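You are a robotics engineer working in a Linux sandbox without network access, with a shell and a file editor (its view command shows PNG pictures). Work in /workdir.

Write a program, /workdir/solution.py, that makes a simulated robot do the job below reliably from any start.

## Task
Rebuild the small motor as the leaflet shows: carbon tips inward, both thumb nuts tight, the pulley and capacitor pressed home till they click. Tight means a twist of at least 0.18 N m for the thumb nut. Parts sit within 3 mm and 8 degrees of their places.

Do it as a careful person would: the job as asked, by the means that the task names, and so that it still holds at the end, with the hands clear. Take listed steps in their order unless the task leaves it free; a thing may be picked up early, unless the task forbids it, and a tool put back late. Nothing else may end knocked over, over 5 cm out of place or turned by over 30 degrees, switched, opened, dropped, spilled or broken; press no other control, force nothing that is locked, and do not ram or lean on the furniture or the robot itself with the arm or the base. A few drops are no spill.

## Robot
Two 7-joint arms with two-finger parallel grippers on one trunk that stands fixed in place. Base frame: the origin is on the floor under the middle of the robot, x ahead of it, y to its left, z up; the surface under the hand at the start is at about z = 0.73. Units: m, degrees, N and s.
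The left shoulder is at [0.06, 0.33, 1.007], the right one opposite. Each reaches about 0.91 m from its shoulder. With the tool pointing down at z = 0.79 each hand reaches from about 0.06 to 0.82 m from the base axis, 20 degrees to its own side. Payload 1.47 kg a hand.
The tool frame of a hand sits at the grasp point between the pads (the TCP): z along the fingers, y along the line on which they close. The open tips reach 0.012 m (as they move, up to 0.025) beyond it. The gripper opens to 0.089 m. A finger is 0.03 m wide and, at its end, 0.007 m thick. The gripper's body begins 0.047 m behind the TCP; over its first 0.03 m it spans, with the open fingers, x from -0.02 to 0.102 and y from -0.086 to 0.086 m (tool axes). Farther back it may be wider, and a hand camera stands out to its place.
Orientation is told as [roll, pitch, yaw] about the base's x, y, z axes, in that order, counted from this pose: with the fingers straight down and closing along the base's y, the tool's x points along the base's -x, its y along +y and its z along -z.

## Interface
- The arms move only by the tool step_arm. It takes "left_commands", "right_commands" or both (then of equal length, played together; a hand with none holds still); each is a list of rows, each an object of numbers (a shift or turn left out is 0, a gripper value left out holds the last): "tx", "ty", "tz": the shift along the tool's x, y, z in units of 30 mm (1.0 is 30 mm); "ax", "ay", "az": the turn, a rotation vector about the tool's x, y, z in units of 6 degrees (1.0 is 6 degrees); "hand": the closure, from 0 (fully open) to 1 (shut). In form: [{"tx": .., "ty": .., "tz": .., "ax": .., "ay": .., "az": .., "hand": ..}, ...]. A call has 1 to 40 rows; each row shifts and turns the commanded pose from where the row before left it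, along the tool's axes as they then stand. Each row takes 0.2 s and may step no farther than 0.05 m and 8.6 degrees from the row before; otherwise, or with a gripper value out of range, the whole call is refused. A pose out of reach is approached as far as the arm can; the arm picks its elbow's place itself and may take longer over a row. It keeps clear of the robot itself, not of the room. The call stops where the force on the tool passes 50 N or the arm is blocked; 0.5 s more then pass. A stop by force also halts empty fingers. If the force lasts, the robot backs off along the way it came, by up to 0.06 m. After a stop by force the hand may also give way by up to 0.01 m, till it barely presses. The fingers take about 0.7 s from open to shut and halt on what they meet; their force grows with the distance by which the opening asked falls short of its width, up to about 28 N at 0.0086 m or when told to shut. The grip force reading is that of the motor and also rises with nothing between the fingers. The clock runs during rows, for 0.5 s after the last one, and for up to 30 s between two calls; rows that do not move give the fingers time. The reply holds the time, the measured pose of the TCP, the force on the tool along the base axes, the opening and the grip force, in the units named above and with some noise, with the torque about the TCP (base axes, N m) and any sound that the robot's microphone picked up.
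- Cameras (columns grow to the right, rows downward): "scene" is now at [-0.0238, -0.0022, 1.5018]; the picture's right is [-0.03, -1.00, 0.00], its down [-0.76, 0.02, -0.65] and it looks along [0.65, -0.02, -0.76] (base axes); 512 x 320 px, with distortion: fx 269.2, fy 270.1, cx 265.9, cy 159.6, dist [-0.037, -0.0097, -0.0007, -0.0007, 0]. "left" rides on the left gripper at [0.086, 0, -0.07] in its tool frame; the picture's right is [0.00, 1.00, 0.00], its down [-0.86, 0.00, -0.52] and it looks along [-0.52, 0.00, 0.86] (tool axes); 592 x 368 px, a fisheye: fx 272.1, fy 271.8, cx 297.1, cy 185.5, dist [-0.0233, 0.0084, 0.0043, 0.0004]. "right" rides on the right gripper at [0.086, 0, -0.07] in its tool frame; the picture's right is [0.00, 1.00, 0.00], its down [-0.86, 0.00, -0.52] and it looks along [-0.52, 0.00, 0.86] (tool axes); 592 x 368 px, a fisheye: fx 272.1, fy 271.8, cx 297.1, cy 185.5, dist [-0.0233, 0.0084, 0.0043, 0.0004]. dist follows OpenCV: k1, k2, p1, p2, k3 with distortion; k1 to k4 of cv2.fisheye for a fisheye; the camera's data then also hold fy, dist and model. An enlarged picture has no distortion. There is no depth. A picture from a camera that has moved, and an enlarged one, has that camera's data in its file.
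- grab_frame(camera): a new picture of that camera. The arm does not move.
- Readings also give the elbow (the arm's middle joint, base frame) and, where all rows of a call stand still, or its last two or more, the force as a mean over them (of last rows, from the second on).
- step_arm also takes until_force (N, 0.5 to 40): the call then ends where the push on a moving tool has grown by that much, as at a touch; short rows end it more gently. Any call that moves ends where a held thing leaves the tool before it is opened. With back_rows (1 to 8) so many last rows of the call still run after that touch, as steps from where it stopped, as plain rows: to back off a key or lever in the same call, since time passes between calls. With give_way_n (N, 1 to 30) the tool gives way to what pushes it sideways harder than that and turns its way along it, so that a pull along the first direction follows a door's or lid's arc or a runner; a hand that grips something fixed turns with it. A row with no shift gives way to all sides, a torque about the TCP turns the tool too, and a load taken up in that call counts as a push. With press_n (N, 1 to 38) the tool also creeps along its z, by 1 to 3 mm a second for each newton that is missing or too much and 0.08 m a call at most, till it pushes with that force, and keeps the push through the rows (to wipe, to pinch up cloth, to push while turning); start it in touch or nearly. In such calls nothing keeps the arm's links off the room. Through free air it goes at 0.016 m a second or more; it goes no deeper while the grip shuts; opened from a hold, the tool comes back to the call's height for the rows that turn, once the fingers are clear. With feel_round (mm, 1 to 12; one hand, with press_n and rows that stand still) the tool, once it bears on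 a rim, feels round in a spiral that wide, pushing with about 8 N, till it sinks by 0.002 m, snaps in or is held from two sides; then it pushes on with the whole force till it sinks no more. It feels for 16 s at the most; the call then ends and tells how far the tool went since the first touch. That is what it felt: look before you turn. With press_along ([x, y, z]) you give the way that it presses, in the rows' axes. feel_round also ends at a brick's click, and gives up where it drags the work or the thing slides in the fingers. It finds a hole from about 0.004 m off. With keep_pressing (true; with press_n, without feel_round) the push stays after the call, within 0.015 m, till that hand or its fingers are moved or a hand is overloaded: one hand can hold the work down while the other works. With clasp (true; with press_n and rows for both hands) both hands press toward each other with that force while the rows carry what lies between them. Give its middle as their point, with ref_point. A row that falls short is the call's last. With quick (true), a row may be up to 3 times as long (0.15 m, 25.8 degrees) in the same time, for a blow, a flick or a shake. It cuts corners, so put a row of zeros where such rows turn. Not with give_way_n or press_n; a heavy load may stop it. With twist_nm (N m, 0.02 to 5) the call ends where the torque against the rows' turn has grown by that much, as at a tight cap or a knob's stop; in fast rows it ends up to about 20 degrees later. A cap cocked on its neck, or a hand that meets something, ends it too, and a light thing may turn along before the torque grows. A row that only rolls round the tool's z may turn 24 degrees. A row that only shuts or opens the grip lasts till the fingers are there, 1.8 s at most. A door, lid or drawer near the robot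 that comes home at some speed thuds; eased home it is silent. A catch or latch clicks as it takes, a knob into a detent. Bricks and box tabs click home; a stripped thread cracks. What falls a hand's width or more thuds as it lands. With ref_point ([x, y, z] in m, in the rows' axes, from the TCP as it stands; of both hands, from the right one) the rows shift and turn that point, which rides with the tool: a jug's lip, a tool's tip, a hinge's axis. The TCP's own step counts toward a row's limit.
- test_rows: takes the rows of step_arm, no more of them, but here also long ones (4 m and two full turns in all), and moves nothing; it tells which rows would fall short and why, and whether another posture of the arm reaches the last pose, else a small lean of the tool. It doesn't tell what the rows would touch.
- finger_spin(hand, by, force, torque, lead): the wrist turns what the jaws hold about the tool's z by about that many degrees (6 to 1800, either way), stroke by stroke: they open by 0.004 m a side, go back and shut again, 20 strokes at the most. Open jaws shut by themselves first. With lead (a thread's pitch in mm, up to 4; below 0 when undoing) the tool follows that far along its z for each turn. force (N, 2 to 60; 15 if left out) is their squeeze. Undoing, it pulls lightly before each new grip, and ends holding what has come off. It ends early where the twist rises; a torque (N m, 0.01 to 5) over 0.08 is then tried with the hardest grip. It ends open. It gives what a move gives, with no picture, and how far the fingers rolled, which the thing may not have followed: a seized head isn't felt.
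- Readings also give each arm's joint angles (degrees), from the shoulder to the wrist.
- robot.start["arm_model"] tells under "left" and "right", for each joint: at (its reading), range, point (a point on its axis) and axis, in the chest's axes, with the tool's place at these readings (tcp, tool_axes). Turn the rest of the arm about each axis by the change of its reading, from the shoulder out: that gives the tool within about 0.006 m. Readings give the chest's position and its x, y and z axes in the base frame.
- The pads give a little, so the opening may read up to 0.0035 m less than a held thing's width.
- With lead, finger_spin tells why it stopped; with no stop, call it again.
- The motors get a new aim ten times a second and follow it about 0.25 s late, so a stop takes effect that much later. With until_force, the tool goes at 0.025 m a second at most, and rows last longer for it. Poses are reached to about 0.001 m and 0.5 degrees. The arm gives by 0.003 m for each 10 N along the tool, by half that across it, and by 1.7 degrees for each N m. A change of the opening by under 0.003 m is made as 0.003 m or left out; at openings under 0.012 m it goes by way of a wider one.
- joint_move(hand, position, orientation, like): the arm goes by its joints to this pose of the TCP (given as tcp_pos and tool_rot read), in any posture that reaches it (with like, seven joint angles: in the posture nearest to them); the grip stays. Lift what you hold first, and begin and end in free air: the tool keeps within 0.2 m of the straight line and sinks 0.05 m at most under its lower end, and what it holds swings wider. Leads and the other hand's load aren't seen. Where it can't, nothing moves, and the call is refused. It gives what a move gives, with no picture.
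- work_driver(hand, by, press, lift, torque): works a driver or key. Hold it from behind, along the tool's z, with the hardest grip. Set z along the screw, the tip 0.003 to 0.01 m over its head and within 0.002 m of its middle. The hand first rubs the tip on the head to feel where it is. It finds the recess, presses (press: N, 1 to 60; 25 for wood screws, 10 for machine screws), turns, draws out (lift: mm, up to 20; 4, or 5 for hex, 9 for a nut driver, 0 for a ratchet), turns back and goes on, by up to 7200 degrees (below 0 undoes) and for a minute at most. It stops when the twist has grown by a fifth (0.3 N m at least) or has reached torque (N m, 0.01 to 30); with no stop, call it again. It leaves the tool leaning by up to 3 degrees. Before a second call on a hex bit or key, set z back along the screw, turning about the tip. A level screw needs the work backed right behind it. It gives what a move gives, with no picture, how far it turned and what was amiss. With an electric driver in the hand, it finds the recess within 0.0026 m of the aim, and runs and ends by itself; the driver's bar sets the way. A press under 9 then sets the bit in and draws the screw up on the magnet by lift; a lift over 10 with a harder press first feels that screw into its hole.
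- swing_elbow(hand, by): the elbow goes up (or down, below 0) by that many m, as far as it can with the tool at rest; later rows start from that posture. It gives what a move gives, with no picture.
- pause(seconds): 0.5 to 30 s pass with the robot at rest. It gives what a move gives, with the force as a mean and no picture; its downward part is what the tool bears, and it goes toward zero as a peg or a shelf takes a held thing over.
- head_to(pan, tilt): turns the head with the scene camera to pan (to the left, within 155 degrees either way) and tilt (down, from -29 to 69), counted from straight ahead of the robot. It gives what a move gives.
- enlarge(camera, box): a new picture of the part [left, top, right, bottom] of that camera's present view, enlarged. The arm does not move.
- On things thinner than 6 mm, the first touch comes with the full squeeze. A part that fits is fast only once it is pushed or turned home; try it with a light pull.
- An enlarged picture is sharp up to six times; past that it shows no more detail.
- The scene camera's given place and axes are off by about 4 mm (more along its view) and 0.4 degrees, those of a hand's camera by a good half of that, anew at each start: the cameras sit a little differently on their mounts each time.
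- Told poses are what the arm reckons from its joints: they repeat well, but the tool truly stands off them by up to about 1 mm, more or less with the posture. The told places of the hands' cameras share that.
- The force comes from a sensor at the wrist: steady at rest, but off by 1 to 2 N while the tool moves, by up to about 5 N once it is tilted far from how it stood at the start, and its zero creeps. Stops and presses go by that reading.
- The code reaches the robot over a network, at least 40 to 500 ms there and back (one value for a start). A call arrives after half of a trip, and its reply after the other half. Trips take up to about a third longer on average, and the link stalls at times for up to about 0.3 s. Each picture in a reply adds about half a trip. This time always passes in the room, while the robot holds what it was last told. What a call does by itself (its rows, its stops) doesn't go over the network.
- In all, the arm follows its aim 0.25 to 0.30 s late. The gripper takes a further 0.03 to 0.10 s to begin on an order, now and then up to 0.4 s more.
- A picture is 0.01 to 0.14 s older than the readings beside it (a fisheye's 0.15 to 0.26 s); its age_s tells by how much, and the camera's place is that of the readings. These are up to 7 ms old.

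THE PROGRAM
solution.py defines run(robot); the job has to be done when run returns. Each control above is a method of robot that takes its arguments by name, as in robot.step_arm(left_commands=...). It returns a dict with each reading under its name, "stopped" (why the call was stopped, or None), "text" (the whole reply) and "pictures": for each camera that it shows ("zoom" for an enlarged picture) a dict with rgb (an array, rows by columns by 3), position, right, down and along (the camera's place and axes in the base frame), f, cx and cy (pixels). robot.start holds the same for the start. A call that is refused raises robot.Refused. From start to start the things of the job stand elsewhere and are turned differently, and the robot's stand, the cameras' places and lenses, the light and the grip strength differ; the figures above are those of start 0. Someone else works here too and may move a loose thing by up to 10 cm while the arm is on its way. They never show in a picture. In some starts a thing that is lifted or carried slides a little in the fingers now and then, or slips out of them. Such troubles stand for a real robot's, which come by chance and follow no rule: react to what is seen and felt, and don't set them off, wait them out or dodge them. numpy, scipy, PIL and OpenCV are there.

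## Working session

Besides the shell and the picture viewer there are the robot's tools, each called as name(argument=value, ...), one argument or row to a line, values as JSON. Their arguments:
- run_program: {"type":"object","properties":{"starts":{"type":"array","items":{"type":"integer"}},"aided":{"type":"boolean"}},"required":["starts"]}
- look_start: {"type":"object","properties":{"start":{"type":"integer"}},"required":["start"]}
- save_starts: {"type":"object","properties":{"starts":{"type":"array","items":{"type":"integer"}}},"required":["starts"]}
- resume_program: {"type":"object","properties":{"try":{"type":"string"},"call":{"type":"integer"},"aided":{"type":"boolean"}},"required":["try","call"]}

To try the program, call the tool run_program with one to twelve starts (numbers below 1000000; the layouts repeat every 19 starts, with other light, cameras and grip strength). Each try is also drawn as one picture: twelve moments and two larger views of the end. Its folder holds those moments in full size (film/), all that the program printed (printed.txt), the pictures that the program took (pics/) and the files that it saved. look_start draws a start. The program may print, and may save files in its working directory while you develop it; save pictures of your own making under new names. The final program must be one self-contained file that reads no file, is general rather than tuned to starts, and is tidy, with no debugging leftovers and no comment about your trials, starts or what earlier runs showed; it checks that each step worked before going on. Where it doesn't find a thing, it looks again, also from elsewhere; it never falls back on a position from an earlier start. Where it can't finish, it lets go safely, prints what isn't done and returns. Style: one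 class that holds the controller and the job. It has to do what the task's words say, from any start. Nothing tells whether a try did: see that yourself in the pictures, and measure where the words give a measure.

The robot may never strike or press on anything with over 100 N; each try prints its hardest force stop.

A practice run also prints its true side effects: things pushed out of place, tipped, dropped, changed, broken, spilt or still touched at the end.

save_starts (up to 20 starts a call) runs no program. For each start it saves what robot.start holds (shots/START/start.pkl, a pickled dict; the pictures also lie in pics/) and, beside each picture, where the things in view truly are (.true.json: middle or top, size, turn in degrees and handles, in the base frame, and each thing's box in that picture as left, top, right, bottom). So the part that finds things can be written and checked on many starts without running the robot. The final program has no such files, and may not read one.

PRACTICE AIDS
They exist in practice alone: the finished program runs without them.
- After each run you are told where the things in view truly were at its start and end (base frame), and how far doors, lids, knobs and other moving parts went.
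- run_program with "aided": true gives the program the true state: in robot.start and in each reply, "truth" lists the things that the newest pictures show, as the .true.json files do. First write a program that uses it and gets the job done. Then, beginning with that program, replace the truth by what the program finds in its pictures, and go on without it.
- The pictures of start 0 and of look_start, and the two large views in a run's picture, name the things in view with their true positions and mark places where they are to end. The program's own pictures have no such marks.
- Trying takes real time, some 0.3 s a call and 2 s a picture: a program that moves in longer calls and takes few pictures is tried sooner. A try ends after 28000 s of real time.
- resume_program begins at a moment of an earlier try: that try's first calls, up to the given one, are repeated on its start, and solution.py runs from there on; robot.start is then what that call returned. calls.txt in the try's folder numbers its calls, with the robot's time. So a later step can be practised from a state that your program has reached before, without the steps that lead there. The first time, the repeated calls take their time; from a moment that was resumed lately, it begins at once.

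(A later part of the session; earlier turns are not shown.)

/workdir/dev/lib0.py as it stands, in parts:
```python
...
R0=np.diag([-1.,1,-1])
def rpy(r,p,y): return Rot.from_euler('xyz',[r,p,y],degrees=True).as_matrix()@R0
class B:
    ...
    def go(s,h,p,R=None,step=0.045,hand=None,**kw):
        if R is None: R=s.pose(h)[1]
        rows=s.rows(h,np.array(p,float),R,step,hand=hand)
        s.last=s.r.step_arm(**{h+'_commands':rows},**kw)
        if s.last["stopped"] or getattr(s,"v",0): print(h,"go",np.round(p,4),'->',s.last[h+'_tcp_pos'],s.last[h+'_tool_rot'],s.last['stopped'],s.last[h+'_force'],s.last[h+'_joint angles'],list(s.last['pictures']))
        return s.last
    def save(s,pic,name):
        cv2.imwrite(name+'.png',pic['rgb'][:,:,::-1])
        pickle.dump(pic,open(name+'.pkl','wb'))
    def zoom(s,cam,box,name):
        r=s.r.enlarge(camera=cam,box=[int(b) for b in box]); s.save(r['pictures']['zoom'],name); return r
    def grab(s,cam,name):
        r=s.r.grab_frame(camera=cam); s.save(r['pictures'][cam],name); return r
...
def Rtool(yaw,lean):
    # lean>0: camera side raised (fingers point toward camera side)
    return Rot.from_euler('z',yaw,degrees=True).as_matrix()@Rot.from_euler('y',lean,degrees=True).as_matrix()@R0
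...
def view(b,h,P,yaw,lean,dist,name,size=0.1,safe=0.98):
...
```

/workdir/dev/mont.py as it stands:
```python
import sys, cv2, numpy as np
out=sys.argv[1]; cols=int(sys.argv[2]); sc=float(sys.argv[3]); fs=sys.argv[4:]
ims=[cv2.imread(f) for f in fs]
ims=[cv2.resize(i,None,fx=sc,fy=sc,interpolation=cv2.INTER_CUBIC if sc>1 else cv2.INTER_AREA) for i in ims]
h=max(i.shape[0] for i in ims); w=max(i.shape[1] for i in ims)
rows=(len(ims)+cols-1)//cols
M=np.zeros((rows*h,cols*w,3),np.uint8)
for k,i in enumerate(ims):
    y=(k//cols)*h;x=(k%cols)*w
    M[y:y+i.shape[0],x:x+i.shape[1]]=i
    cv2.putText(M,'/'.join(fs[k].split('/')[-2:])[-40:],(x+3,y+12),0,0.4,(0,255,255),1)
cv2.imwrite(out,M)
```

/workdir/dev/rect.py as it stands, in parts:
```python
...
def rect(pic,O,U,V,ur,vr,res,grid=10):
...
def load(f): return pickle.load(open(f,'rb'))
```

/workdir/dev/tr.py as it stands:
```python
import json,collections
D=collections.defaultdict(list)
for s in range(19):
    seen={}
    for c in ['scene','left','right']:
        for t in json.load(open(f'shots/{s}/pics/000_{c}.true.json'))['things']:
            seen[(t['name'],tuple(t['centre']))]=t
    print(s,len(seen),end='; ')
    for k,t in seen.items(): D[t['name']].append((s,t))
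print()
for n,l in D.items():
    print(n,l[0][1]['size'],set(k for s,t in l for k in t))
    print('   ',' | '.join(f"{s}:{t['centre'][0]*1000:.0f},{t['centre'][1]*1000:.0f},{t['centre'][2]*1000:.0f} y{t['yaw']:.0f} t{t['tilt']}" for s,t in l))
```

View /tmp/m.png

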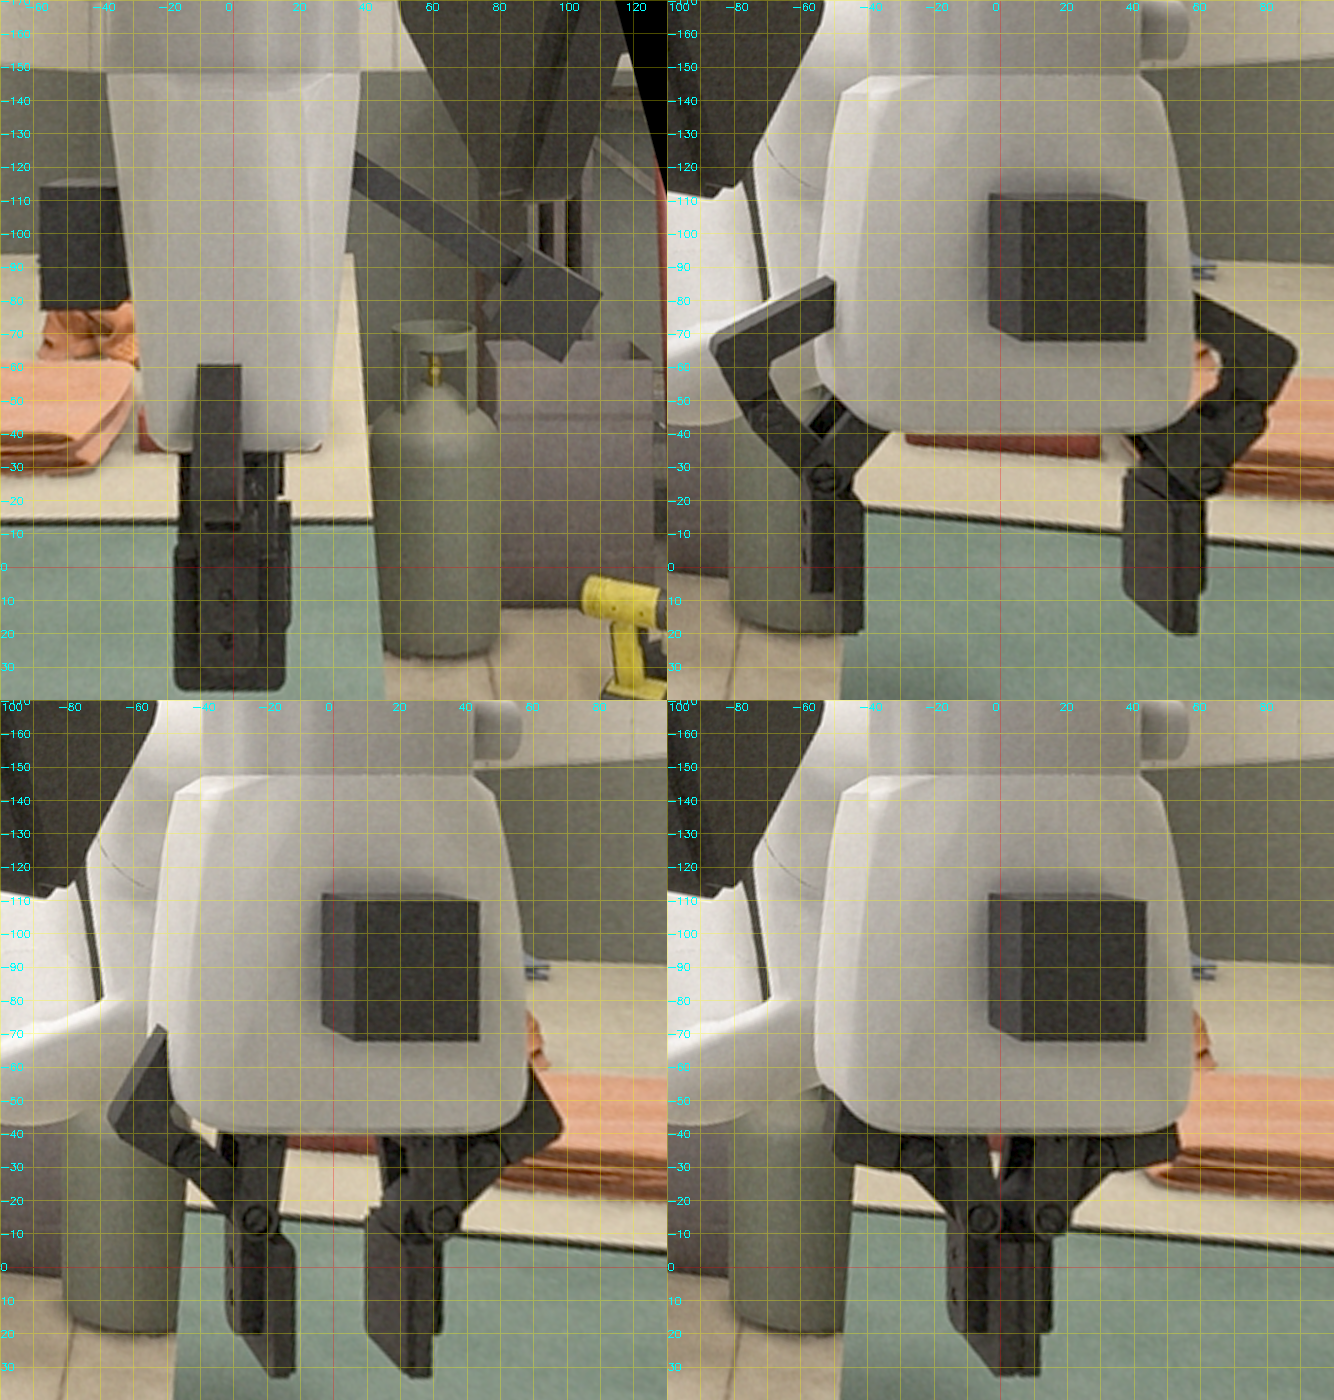

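```bash
cd /workdir
cat > /tmp/a.py <<'EOF'
import sys; sys.path.insert(0,'dev')
from rect import *
d='runs/005_start0/'
ims=[]
p=load(d+'b_top.pkl'); a=rect(p,[0.605,0,0.742],[0,-1,0],[-1,0,0],(-90,90),(-70,70),0.2)
p=load(d+'b_front.pkl'); b=rect(p,[0.605,0,0.742],[0,-1,0],[0,0,-1],(-60,60),(-135,5),0.2)
p=load(d+'plate_top.pkl'); c=rect(p,[0.54,0.32,0.752],[0,-1,0],[-1,0,0],(-60,60),(-55,55),0.2)
p=load(d+'stat_top.pkl'); y=np.radians(-169); e=rect(p,[0.721,0.29,0.777],[np.cos(y),np.sin(y),0],[np.sin(y),-np.cos(y),0],(-90,90),(-55,55),0.2)
cv2.imwrite('/tmp/m.png',np.vstack([np.hstack([a,b]),np.hstack([c,e])]))
EOF
python3 /tmp/a.py
```

```text
(no output)
```

View /tmp/m.png

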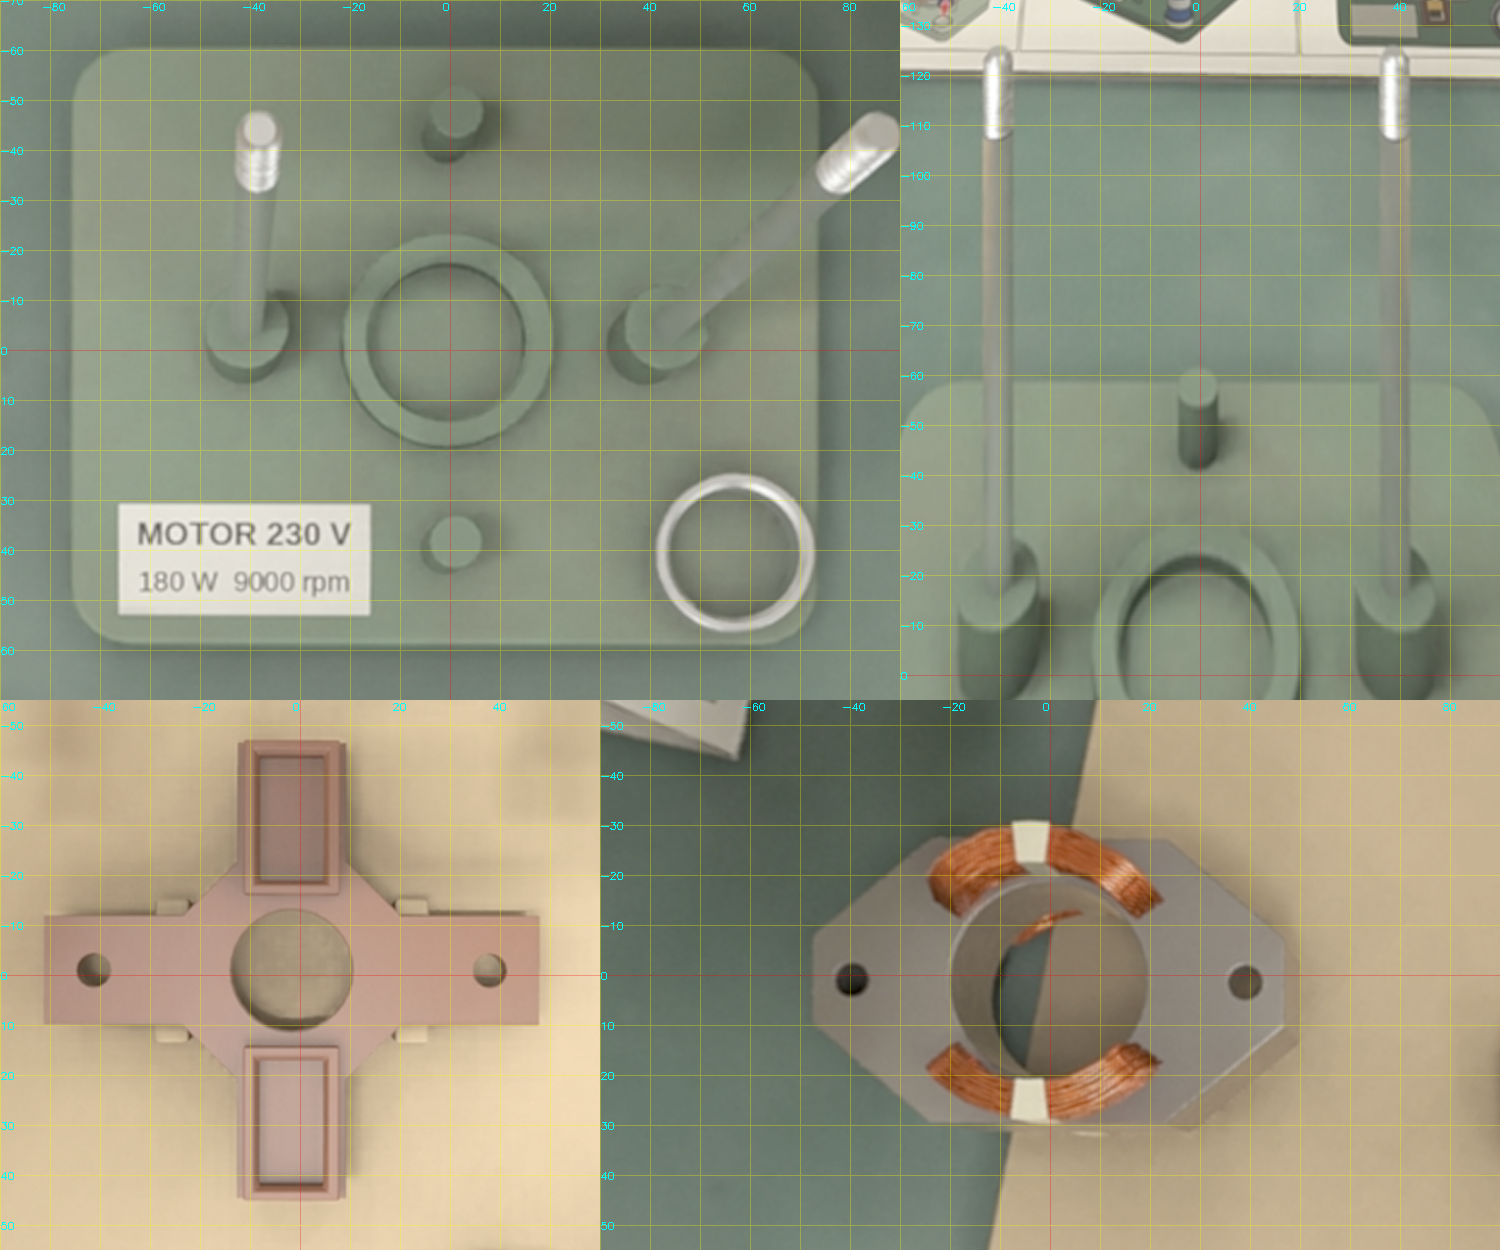

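```bash
cd /workdir; cat > dev/a_geom.py <<'EOF'
import itertools
from types import SimpleNamespace

import cv2
import numpy as np
from scipy import ndimage
from scipy.spatial.transform import Rotation

X, Y, Z = np.eye(3)
FINGERS_DOWN = np.diag([-1.0, 1.0, -1.0])


# ---------------------------------------------------------------- geometry

def norm(v):
    return np.linalg.norm(v, axis=-1)


def unit(v):
    v = np.asarray(v, float)
    return v / np.maximum(norm(v), 1e-12)[..., None]


def turn(axis, degrees):
    return Rotation.from_rotvec(unit(axis) * degrees, degrees=True).as_matrix()


def rotvec(R):
    return Rotation.from_matrix(R).as_rotvec(degrees=True)


def angle_between(a, b):
    return np.degrees(np.arccos(np.clip(np.sum(unit(a) * unit(b), -1), -1, 1)))


def pose(position=(0, 0, 0), R=None):
    T = np.eye(4)
    T[:3, 3] = position
    if R is not None:
        T[:3, :3] = R
    return T


def inverse(T):
    return pose(-T[:3, :3].T @ T[:3, 3], T[:3, :3].T)


def carry(T, points):
    return np.asarray(points, float) @ T[:3, :3].T + T[:3, 3]


def shifted(T, by):
    return pose(T[:3, 3] + by, T[:3, :3])


def nudged(T, step):
    """T shifted by step[:3] (mm) and turned about its origin by step[3:] (radians)."""
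    return pose(T[:3, 3] + step[:3], Rotation.from_rotvec(step[3:]).as_matrix() @ T[:3, :3])


def difference(T, T0):
    """The step that nudges T0 to T."""
    return np.r_[T[:3, 3] - T0[:3, 3], np.radians(rotvec(T[:3, :3] @ T0[:3, :3].T))]


def aligning(a, b):
    """The least rotation that takes direction a to direction b."""
    axis = np.cross(unit(a), unit(b))
    if norm(axis) < 1e-9:
        axis = np.cross(a, X if abs(a[0]) < 0.9 else Y)
    return turn(axis, angle_between(a, b))


def tool_frame(yaw, lean):
    """Fingers down, then leant towards the camera's side by lean, then turned by yaw."""
    return turn(Z, yaw) @ turn(Y, lean) @ FINGERS_DOWN


# ---------------------------------------------------------------- arm kinematics

def read_arm(model, chest):
    return SimpleNamespace(
        at=np.array(model["at"]), limits=np.array(model["range"]), axes=unit(model["axis"]),
        points=np.array(model["point"]) * 1000 + chest,
        tool=pose(np.array(model["tcp"]) * 1000 + chest, np.array(model["tool_axes"]).T))


def forward(arm, joints):
    """Tool poses, joint points and joint axes for rows of joint angles."""
    n = len(joints)
    R, t = np.tile(np.eye(3), (n, 1, 1)), np.zeros((n, 3))
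    points, axes = np.zeros((n, 7, 3)), np.zeros((n, 7, 3))
    for i, (point, axis) in enumerate(zip(arm.points, arm.axes)):
        points[:, i], axes[:, i] = R @ point + t, R @ axis
        angle = np.radians(joints[:, i] - arm.at[i])[:, None, None]
        K = np.cross(np.eye(3), axis)
        R = R @ (np.eye(3) + np.sin(angle) * K + (1 - np.cos(angle)) * (K @ K))
        t = points[:, i] - R @ point
    tools = np.tile(np.eye(4), (n, 1, 1))
    tools[:, :3, :3], tools[:, :3, 3] = R @ arm.tool[:3, :3], R @ arm.tool[:3, 3] + t
    return tools, points, axes
EOF
cat dev/a_geom.py dev/lib0.py > solution.py; cat >> solution.py <<'EOF'
def run(robot):
    b=B(robot)
    def show(tag,h='left'):
        r=b.last; print(tag,r['t'],np.round(np.array(r[h+'_tcp_pos'])*1000,1),r[h+'_tool_rot'],r[h+'_force'],r['stopped'])
    b.go('right',[0.3,-0.45,1.05],rpy(0,0,-40))
    b.go('left',[0.55,0.2,0.95],Rtool(40,-20),step=0.049); show('fast')
    for i in range(3): b.last=robot.step_arm(left_commands=[{'tx':0}]); show('zero')
    b.go('left',[0.55,0.2,0.95],Rtool(0,0)); show('go')
    b.last=robot.pause(seconds=0.5); show('pause')
    for d in (0.2,0.2,0.2,-0.2,-0.2,-0.2,0.5,-0.5):
        b.last=robot.step_arm(left_commands=[{'tx':d/30,'ty':d/30}]); show('step %.1f'%d)
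    b.last=robot.step_arm(left_commands=[{'tz':1.6},{'tz':1.6}]); show('z96')
    b.last=robot.pause(seconds=0.5); show('pause')
    b.last=robot.step_arm(left_commands=[{'tz':-0.5},{'tz':-1.1},{'tz':-1.1},{'tz':-0.5},{'tz':0}]); show('z-96 eased')
    b.last=robot.pause(seconds=0.5); show('pause')
    # reach probes
    for yaw,lean in ((0,0),(90,0),(180,0),(270,0),(0,-30),(0,-60),(0,30),(180,30),(180,60),(90,40),(90,-40)):
        lo,hi=0.4,1.0
        for k in range(8):
            m=(lo+hi)/2
            rows=[{'az':-yaw/6}]
            R1=Rtool(yaw,0); d=R1.T@(np.array([m,0.2,0.78])-b.pose('left')[0])/0.03
            rows.append(dict(tx=float(d[0]),ty=float(d[1]),tz=float(d[2]),ay=lean/6))
            r=robot.test_rows(left_commands=rows)
            if 'every' in r['text']: lo=m
            else: hi=m; txt=r['text']
        print(yaw,lean,round(lo,3),txt[30:200])
    t=b.last['t']
    b.last=robot.joint_move(hand='left',position=[0.5,0.3,0.95],orientation=[0,0,170]); show('jm'); print(b.last['left_joint angles'],b.last['text'][-200:])
    b.last=robot.pause(seconds=0.5); show('pause')
    # gripper seen by the scene camera along its axes
    pic=robot.start['pictures']['scene']; P=np.array([0.5,0.1,0.93]); v=unit(P-pic['position']); side=unit(np.cross(v,Z)); up=np.cross(side,v)
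    for nm,R in (('x',np.c_[v,np.cross(-up,v),-up]),('y',np.c_[np.cross(v,-up),v,-up]),('mx',np.c_[-v,np.cross(-up,-v),-up])):
        e=Rotation.from_matrix(R@R0.T).as_euler('xyz',degrees=True)
        try: b.last=robot.joint_move(hand='left',position=[float(a) for a in P-up*0.06],orientation=[float(a) for a in e])
        except robot.Refused as ex: print(nm,ex); continue
        b.last=robot.step_arm(left_commands=[{'hand':0.75}]); show(nm); print(b.last['left_joint angles'])
        d=P-pic['position']; u=pic['cx']+pic['f']*d@pic['right']/(d@pic['along']); w=pic['cy']+pic['f']*d@pic['down']/(d@pic['along'])
        r=b.zoom('scene',[u-64,w-44,u+64,w+36],'g'+nm); z=r['pictures']['zoom']; z['tcp']=b.pose('left'); b.save(z,'g'+nm)
EOF
```

```text
(no output)
```

run_program(
  starts=[0],
  aided=true,
)

```text
start 0: the program ran to its end; ended at 63 s after 118 calls; force stops 0; side effects: none; picture: runs/007_start0/film.png
truly, at the start (base frame, m): ball bearing middle [0.518, 0.108, 0.734], turned -177.0 degrees; ball bearing middle [0.519, -0.193, 0.745], turned -19.0 degrees; brush plate middle [0.54, 0.32, 0.751], turned -90.0 degrees; brush holder middle [0.453, 0.243, 0.747], turned -115.0 degrees; brush holder middle [0.617, 0.294, 0.747], turned -164.0 degrees; spacer sleeve middle [0.653, 0.414, 0.736], turned 0.0 degrees; spacer sleeve middle [0.469, 0.279, 0.754], turned 172.0 degrees; spacer sleeve middle [0.475, -0.157, 0.754], turned -131.0 degrees; spacer sleeve middle [0.561, -0.147, 0.754], turned -105.0 degrees; small stator middle [0.721, 0.29, 0.762], turned -169.0 degrees; wound rotor middle [0.739, -0.289, 0.8], turned -25.0 degrees; cooling fan middle [0.664, -0.344, 0.748], turned -91.0 degrees; bearing bracket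 middle [0.563, -0.304, 0.753], turned 91.0 degrees; washer middle [0.529, -0.241, 0.748], turned -91.0 degrees; washer middle [0.528, -0.291, 0.748], turned -91.0 degrees; thumb nut middle [0.469, -0.231, 0.747], turned 105.0 degrees
truly, at the end (base frame, m): ball bearing middle [0.518, 0.108, 0.734], turned -177.0 degrees; ball bearing middle [0.519, -0.193, 0.745], turned -19.0 degrees; brush plate middle [0.54, 0.32, 0.751], turned -90.0 degrees; brush holder middle [0.453, 0.243, 0.747], turned -115.0 degrees; brush holder middle [0.617, 0.294, 0.747], turned -164.0 degrees; spacer sleeve middle [0.653, 0.414, 0.736], turned 0.0 degrees; spacer sleeve middle [0.469, 0.279, 0.754], turned 172.0 degrees; spacer sleeve middle [0.475, -0.157, 0.754], turned -131.0 degrees; spacer sleeve middle [0.561, -0.147, 0.754], turned -105.0 degrees; small stator middle [0.721, 0.29, 0.762], turned -169.0 degrees; wound rotor middle [0.739, -0.289, 0.8], turned -25.0 degrees; cooling fan middle [0.664, -0.344, 0.748], turned -91.0 degrees; bearing bracket middle [0.563, -0.304, 0.753], turned 91.0 degrees; washer middle [0.529, -0.241, 0.748], turned -91.0 degrees; washer middle [0.528, -0.291, 0.748], turned -91.0 degrees; thumb nut middle [0.469, -0.231, 0.747], turned 105.0 degrees
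 arm is stretched; short by 0.005 m and 0.0 degrees; no clear posture reaches the last pose from here; it does with the tool turned by [0.0, -15.0, 0.0] de
90 0 0.775 w 2 (row 2: the arm is stretched; short by 0.005 m and 0.0 degrees; no clear posture reaches the last pose from here; it does with the tool turned by [0.0, -15.0, 0.0] de
180 0 0.775 w 2 (row 2: the arm is stretched; short by 0.006 m and 0.0 degrees; no clear posture reaches the last pose from here; it does with the tool turned by [0.0, -15.0, 0.0] de
270 0 0.775 w 2 (row 2: the arm is stretched; short by 0.005 m and 0.0 degrees; no clear posture reaches the last pose from here; it does with the tool turned by [0.0, -15.0, 0.0] de
0 -30 0.887 w 2 (row 2: the arm is stretched; short by 0.007 m and 0.0 degrees; no clear posture reaches the last pose from here)
0 -60 0.93 w 2 (row 2: the arm is stretched; short by 0.005 m and 1.0 degrees; no clear posture reaches the last pose from here)
0 30 0.644 w 2 (row 2: the arm is stretched; short by 0.006 m and 1.0 degrees; no clear posture reaches the last pose from here; it does with the tool turned by [0.0, -15.0, 0.0] de
180 30 0.885 w 2 (row 2: the arm is stretched; short by 0.004 m and 0.0 degrees; no clear posture reaches the last pose from here)
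180 60 0.93 w 2 (row 2: the arm is stretched; short by 0.004 m and 1.0 degrees; no clear posture reaches the last pose from here)
90 40 0.784 w 2 (row 2: the arm is stretched; short by 0.005 m and 1.0 degrees; no clear posture reaches the last pose from here; it does with the tool turned by [0.0, -12.0, 10.0] d
90 -40 0.723 w 2 (row 2: the arm is stretched; short by 0.005 m and 1.0 degrees; no clear posture reaches the last pose from here; it does with the tool turned by [0.0, -11.0, -10.0] 
jm 47.3 [500.  300.4 949.6] [0.2, 0.1, 170.1] [-0.3, -0.3, 0.2] None
[1.9, -4.3, 1.9, 124.7, 0.4, 59.5, -6.4] -38.8, 135.4, -34.8, 100.4, -123.4]
right_elbow: [-0.097, -0.522, 1.172]
chest position: [0.0, 0.0, 1.0071]
chest axes: [[1.0, 0.0, 0.0], [0.0, 1.0, 0.0], [0.0, 0.0, 1.0]]
head pan, tilt: [-1.7, 49.6]
pause 48.5 [500.  300.2 949.6] [0.2, 0.0, 170.0] [-0.2, -0.1, 0.1] None
x 52.0 [456.4  91.7 889.2] [-0.1, -46.8, -168.8] [0.6, 0.2, -0.2] None
[11.9, 36.6, 9.6, 84.1, 17.9, 100.3, 29.6]
y 55.8 [457.3  91.5 889.5] [-46.8, -0.1, -78.9] [0.4, 0.0, -0.3] None
[38.7, 39.6, -27.6, 82.4, 33.6, 107.4, 107.4]
mx 62.8 [457.4  91.6 889.4] [0.1, 47.1, 11.3] [-0.3, 0.3, -0.2] None
[-10.8, 44.0, 41.8, 84.3, 2.3, 97.9, -137.6]
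```

```bash
cd /workdir; head -20 runs/007_start0/printed.txt | cut -c1-120; cat > /tmp/a.py <<'EOF'
import sys; sys.path.insert(0,'dev')
from rect import *
d='runs/007_start0/'
ims=[]
for k in ('x','y','mx'):
    p=load(d+'g%s.pkl'%k); t,R=p['tcp']
    ims.append(rect(p,t,R[:,0] if k=='y' else R[:,1],R[:,2],(-70,120) if k=='y' else (-80,80),(-175,40),0.33))
cv2.imwrite('/tmp/m.png',np.hstack(ims))
EOF
python3 /tmp/a.py
```

```text
fast 4.6 [550.5 200.6 949.9] [-0.3, -20.0, 40.2] [-0.2, -0.7, -0.2] None
zero 5.5 [550.  200.5 949.8] [-0.2, -20.0, 40.0] [-0.6, -0.5, -0.3] None
zero 6.5 [550.  200.5 949.8] [-0.2, -20.0, 40.0] [-0.7, -0.5, -0.3] None
zero 7.5 [550.  200.5 949.8] [-0.2, -20.0, 40.0] [-0.6, -0.6, -0.2] None
go 9.4 [550.1 199.6 950.4] [0.2, 0.2, 0.1] [-0.1, 0.0, 0.0] None
pause 10.6 [550.1 199.6 950.2] [0.2, 0.2, 0.2] [0.0, 0.1, 0.0] None
step 0.2 11.6 [550.1 199.6 950.2] [0.2, 0.2, 0.2] [0.0, 0.2, 0.1] None
step 0.2 12.5 [550.1 199.6 950.2] [0.2, 0.2, 0.2] [0.0, 0.1, 0.0] None
step 0.2 13.5 [550.2 200.7 950.4] [0.2, 0.2, 0.2] [0.1, -0.1, 0.2] None
step -0.2 14.4 [550.2 200.6 950.4] [0.2, 0.2, 0.2] [0.1, -0.2, 0.2] None
step -0.2 15.4 [550.1 199.6 950.4] [0.2, 0.2, 0.2] [-0.2, -0.3, 0.1] None
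step -0.2 16.3 [550.1 199.7 950.4] [0.2, 0.2, 0.2] [-0.1, -0.3, 0.1] None
step 0.5 17.3 [550.1 199.7 950.4] [0.2, 0.2, 0.2] [-0.2, -0.2, 0.1] None
step -0.5 18.2 [550.1 199.7 950.4] [0.2, 0.2, 0.2] [-0.2, -0.3, 0.2] None
z96 19.5 [550.  199.6 853.4] [0.2, 0.3, 0.2] [-0.4, -0.1, 0.5] None
pause 20.8 [550.2 199.5 853.8] [0.2, 0.2, 0.2] [-0.1, -0.1, 0.2] None
z-96 eased 22.5 [550.2 200.  949.8] [0.2, 0.2, 0.2] [0.0, -0.1, 0.2] None
pause 23.7 [550.3 199.9 949.6] [0.2, 0.2, 0.2] [-0.1, -0.1, 0.6] None
0 0 0.775 w 2 (row 2: the arm is stretched; short by 0.005 m and 0.0 degrees; no clear posture reaches the last pose fro
90 0 0.775 w 2 (row 2: the arm is stretched; short by 0.005 m and 0.0 degrees; no clear posture reaches the last pose fr
```

View /tmp/m.png

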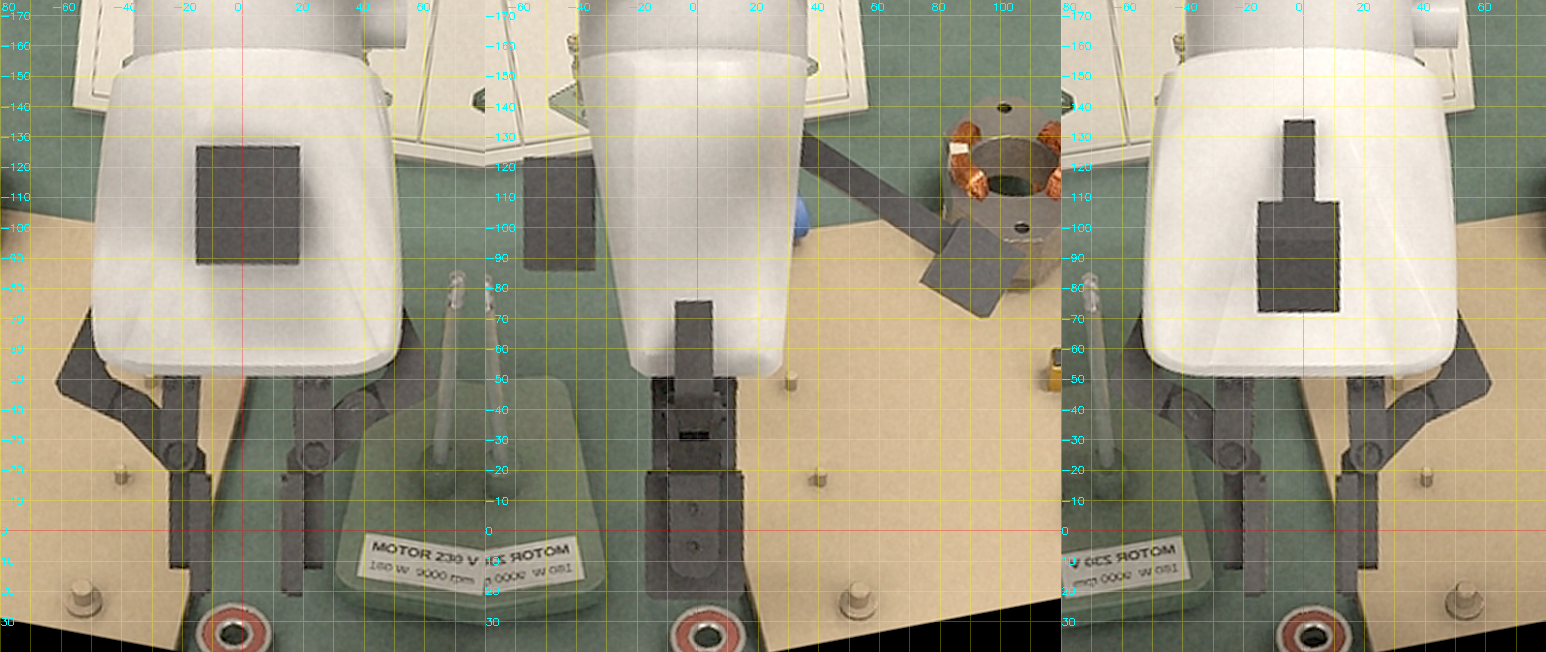

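```bash
cd /workdir
cat dev/a_geom.py dev/lib0.py > solution.py; cat >> solution.py <<'EOF'
def run(robot):
    b=B(robot)
    b.go('left',[0.55,0.2,0.93],Rtool(40,0))
    b.go('left',[0.60,0.1,0.93],Rtool(0,0))
    c=np.array([600.,100,930])
    def mv(*ds):
        nonlocal c
        rows=[]
        for d in ds:
            d=np.array(d,float); c=c+d; e=FINGERS_DOWN@d/30; rows.append(dict(tx=float(e[0]),ty=float(e[1]),tz=float(e[2])))
        b.last=robot.step_arm(left_commands=rows)
        return np.round(np.array(b.last['left_tcp_pos'])*1000-c,1)
    for ax in (X,Y):
        out=[mv(ax*0.3) for i in range(10)]+[mv(-ax*0.3) for i in range(10)]
        print('ramp',ax); print(np.array(out).T)
    out=[]
    for k in range(6):
        mv([0,0,10]); out.append(mv([0.25,0.25,-10],[0,0,0]))
    print('down'); print(np.array(out).T)
    out=[]
    for k in range(6):
        out.append(mv([-3,-3,0],[0,0,0],[3.25,3.25,0],[0,0,0]))
    print('side'); print(np.array(out).T)
    out=[]
    for k in range(6):
        out.append(mv([-2,-2,0],[3.5,3.5,0],[-2.5,-2.5,0],[1.5,1.5,0],[-0.25,-0.25,0],[0,0,0]))
    print('dither'); print(np.array(out).T)
    out=[mv([0,0,-3]) for k in range(12)]
    print('descend'); print(np.array(out).T)
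EOF
```

```text
(no output)
```

run_program(
  starts=[0],
  aided=true,
)

```text
start 0: the program ran to its end; ended at 89 s after 78 calls; force stops 0; side effects: none; picture: runs/008_start0/film.png
truly, at the start (base frame, m): ball bearing middle [0.518, 0.108, 0.734], turned -177.0 degrees; ball bearing middle [0.519, -0.193, 0.745], turned -19.0 degrees; brush plate middle [0.54, 0.32, 0.751], turned -90.0 degrees; brush holder middle [0.453, 0.243, 0.747], turned -115.0 degrees; brush holder middle [0.617, 0.294, 0.747], turned -164.0 degrees; spacer sleeve middle [0.653, 0.414, 0.736], turned 0.0 degrees; spacer sleeve middle [0.469, 0.279, 0.754], turned 172.0 degrees; spacer sleeve middle [0.475, -0.157, 0.754], turned -131.0 degrees; spacer sleeve middle [0.561, -0.147, 0.754], turned -105.0 degrees; small stator middle [0.721, 0.29, 0.762], turned -169.0 degrees; wound rotor middle [0.739, -0.289, 0.8], turned -25.0 degrees; cooling fan middle [0.664, -0.344, 0.748], turned -91.0 degrees; bearing bracket middle [0.563, -0.304, 0.753], turned 91.0 degrees; washer middle [0.529, -0.241, 0.748], turned -91.0 degrees; washer middle [0.528, -0.291, 0.748], turned -91.0 degrees; thumb nut middle [0.469, -0.231, 0.747], turned 105.0 degrees
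truly, at the end (base frame, m): ball bearing middle [0.518, 0.108, 0.734], turned -177.0 degrees; ball bearing middle [0.519, -0.193, 0.745], turned -19.0 degrees; brush plate middle [0.54, 0.32, 0.751], turned -90.0 degrees; brush holder middle [0.453, 0.243, 0.747], turned -115.0 degrees; brush holder middle [0.617, 0.294, 0.747], turned -164.0 degrees; spacer sleeve middle [0.653, 0.414, 0.736], turned 0.0 degrees; spacer sleeve middle [0.469, 0.279, 0.754], turned 172.0 degrees; spacer sleeve middle [0.475, -0.157, 0.754], turned -131.0 degrees; spacer sleeve middle [0.561, -0.147, 0.754], turned -105.0 degrees; small stator middle [0.721, 0.29, 0.762], turned -169.0 degrees; wound rotor middle [0.739, -0.289, 0.8], turned -25.0 degrees; cooling fan middle [0.664, -0.344, 0.748], turned -91.0 degrees; bearing bracket middle [0.563, -0.304, 0.753], turned 91.0 degrees; washer middle [0.529, -0.241, 0.748], turned -91.0 degrees; washer middle [0.528, -0.291, 0.748], turned -91.0 degrees; thumb nut middle [0.469, -0.231, 0.747], turned 105.0 degrees
ramp [1. 0. 0.]
[[ 1.   0.6  0.3  0.6  0.4  0.1 -0.2  0.9  0.6  0.3  0.6  0.9  1.2  0.3
   0.6  0.9  0.3  0.5  0.8  1.1]
 [ 1.5  1.4  1.4  1.7  1.6  1.6  1.6  1.5  1.5  1.5  1.5  1.5  1.5  1.4
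   1.5  1.5  1.4  1.4  1.4  1.4]
 [-0.8 -0.7 -0.8 -0.9 -0.6 -0.7 -0.6 -0.9 -0.7 -0.8 -0.8 -0.8 -0.8 -0.4
  -0.6 -0.6 -0.3 -0.6 -0.6 -0.6]]
ramp [0. 1. 0.]
[[ 1.1  1.1  1.1  0.   0.   0.   0.3  0.3  0.2  0.3  0.3  0.2  0.3  0.3
   0.1  0.1  0.1  0.1  0.2  0.2]
 [ 1.1  0.8  0.5  1.6  1.2  0.9  1.8  1.3  1.   0.7  1.   1.3  1.6  1.9
   0.9  1.4  1.7  0.5  1.   1.3]
 [-0.6 -0.6 -0.6 -0.5 -0.7 -0.6 -0.7 -0.6 -0.7 -0.6 -0.6 -0.6 -0.6 -0.6
  -0.6 -0.6 -0.6 -0.5 -0.5 -0.5]]
down
[[ 0.4  0.6  0.8  0.   0.6  0.5]
 [ 0.8  0.9  1.5  0.6  0.5  1.3]
 [-1.  -1.  -0.5 -0.7 -1.4 -1.2]]
side
[[ 0.1 -0.1  0.2  0.  -0.2 -0.5]
 [ 1.2  0.7  0.2  0.6  0.5  0.6]
 [-1.1 -0.9 -1.  -0.4 -0.5 -0.6]]
dither
[[-0.1 -0.5 -0.3  0.2  0.2  0.2]
 [ 0.2  0.3  0.2  0.9  0.8  0.6]
 [-0.9 -1.  -0.7 -0.8 -0.7 -0.7]]
descend
[[ 0.4  0.4  0.   0.5  0.6  0.6  0.5  0.6  0.3  0.5  0.   0. ]
 [ 0.6  0.6  0.7  0.6  0.3  0.6  0.6  0.6  0.6  0.9  0.5  0.6]
 [-1.1 -0.9 -1.3 -1.2 -0.6 -0.5 -0.6 -0.7 -1.4 -1.3 -0.3 -1.2]]
```

```bash
cd /workdir
cat dev/a_geom.py dev/lib0.py > solution.py; cat >> solution.py <<'EOF'
def proj(pic,P):
    d=np.array(P)-pic['position']
    return pic['cx']+pic['f']*d@pic['right']/(d@pic['along']), pic['cy']+pic['f']*d@pic['down']/(d@pic['along'])
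def run(robot):
    b=B(robot)
    pl=[t['centre'] for t in robot.start['truth'] if t['name']=='brush plate'][0]
    if pl==[0.54,0.32,0.751]:
        b.go('right',[0.35,-0.4,1.05],rpy(0,0,0))
        for k,(y,l,d) in enumerate(((0,0,0.27),(60,-15,0.26),(120,5,0.26),(-20,-30,0.27))):
            view(b,'left',[0.605,0,0.785],y,l,d,'base%d'%k,0.22,safe=0.93)
        view(b,'left',[0.605,0.04,0.86],0,-30,0.17,'studtip',0.05,safe=0.93)
        view(b,'left',[0.565,-0.05,0.745],0,-10,0.17,'clip',0.05,safe=0.93)
        view(b,'left',[0.605,0,0.745],0,5,0.25,'seat',0.05,safe=0.93)
        for k,(y,l,d) in enumerate(((0,5,0.2),(60,-25,0.2),(-15,-30,0.2))):
            view(b,'left',[0.721,0.29,0.762],y,l,d,'stat%d'%k,0.13,safe=0.9)
        for k,(y,l,d) in enumerate(((0,0,0.18),(55,-15,0.18))):
            view(b,'left',[0.728,0.155,0.75],y,l,d,'cap%d'%k,0.07,safe=0.9)
        view(b,'left',[0.617,0.294,0.747],80,-15,0.16,'hold3',0.05,safe=0.9)
        view(b,'left',[0.54,0.32,0.751],50,-15,0.17,'plate3',0.12,safe=0.9)
        b.go('left',[0.35,0.4,1.0],rpy(0,0,0))
        for k,(y,l,d) in enumerate(((0,-45,0.24),(-50,-30,0.22))):
            view(b,'right',[0.739,-0.289,0.8],y,l,d,'rot%d'%k,0.17,safe=0.93)
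        view(b,'right',[0.46,-0.44,0.745],-70,-20,0.16,'pul0',0.06,safe=0.9)
        view(b,'right',[0.469,-0.231,0.747],0,-40,0.17,'nut0',0.06,safe=0.9)
        view(b,'right',[0.563,-0.304,0.753],-70,-20,0.17,'brk0',0.12,safe=0.9)
        view(b,'right',[0.664,-0.344,0.748],-30,-35,0.17,'fan0',0.07,safe=0.9)
        return
    l=b.rows('left',np.array([0.25,0.50,1.10]),rpy(0,0,30),n=14)
    r=b.rows('right',np.array([0.25,-0.50,1.10]),rpy(0,0,-30),n=14)
    b.last=robot.step_arm(left_commands=l,right_commands=r)
    b.last=robot.head_to(pan=0,tilt=52)
    r=b.grab('scene','s0')
    pic=r['pictures']['scene']
    for nm,y in (('L',pl[1]),('C',pl[1]-0.3),('R',pl[1]-0.6)):
        u,v=proj(pic,[pl[0]+0.05,y,0.75])
        b.zoom('scene',[u-90,v-60,u+90,v+52],'z'+nm)
    if pl==[0.59,0.42,0.751]:
        b.go('right',[0.5,-0.2,1.0],rpy(0,0,0))
        for k,(y,l,d) in enumerate(((0,-10,0.26),(-40,-15,0.24))):
            view(b,'right',[0.85,-0.117,0.75],y,l,d,'rotl%d'%k,0.17,safe=0.93)
EOF
```

```text
(no output)
```

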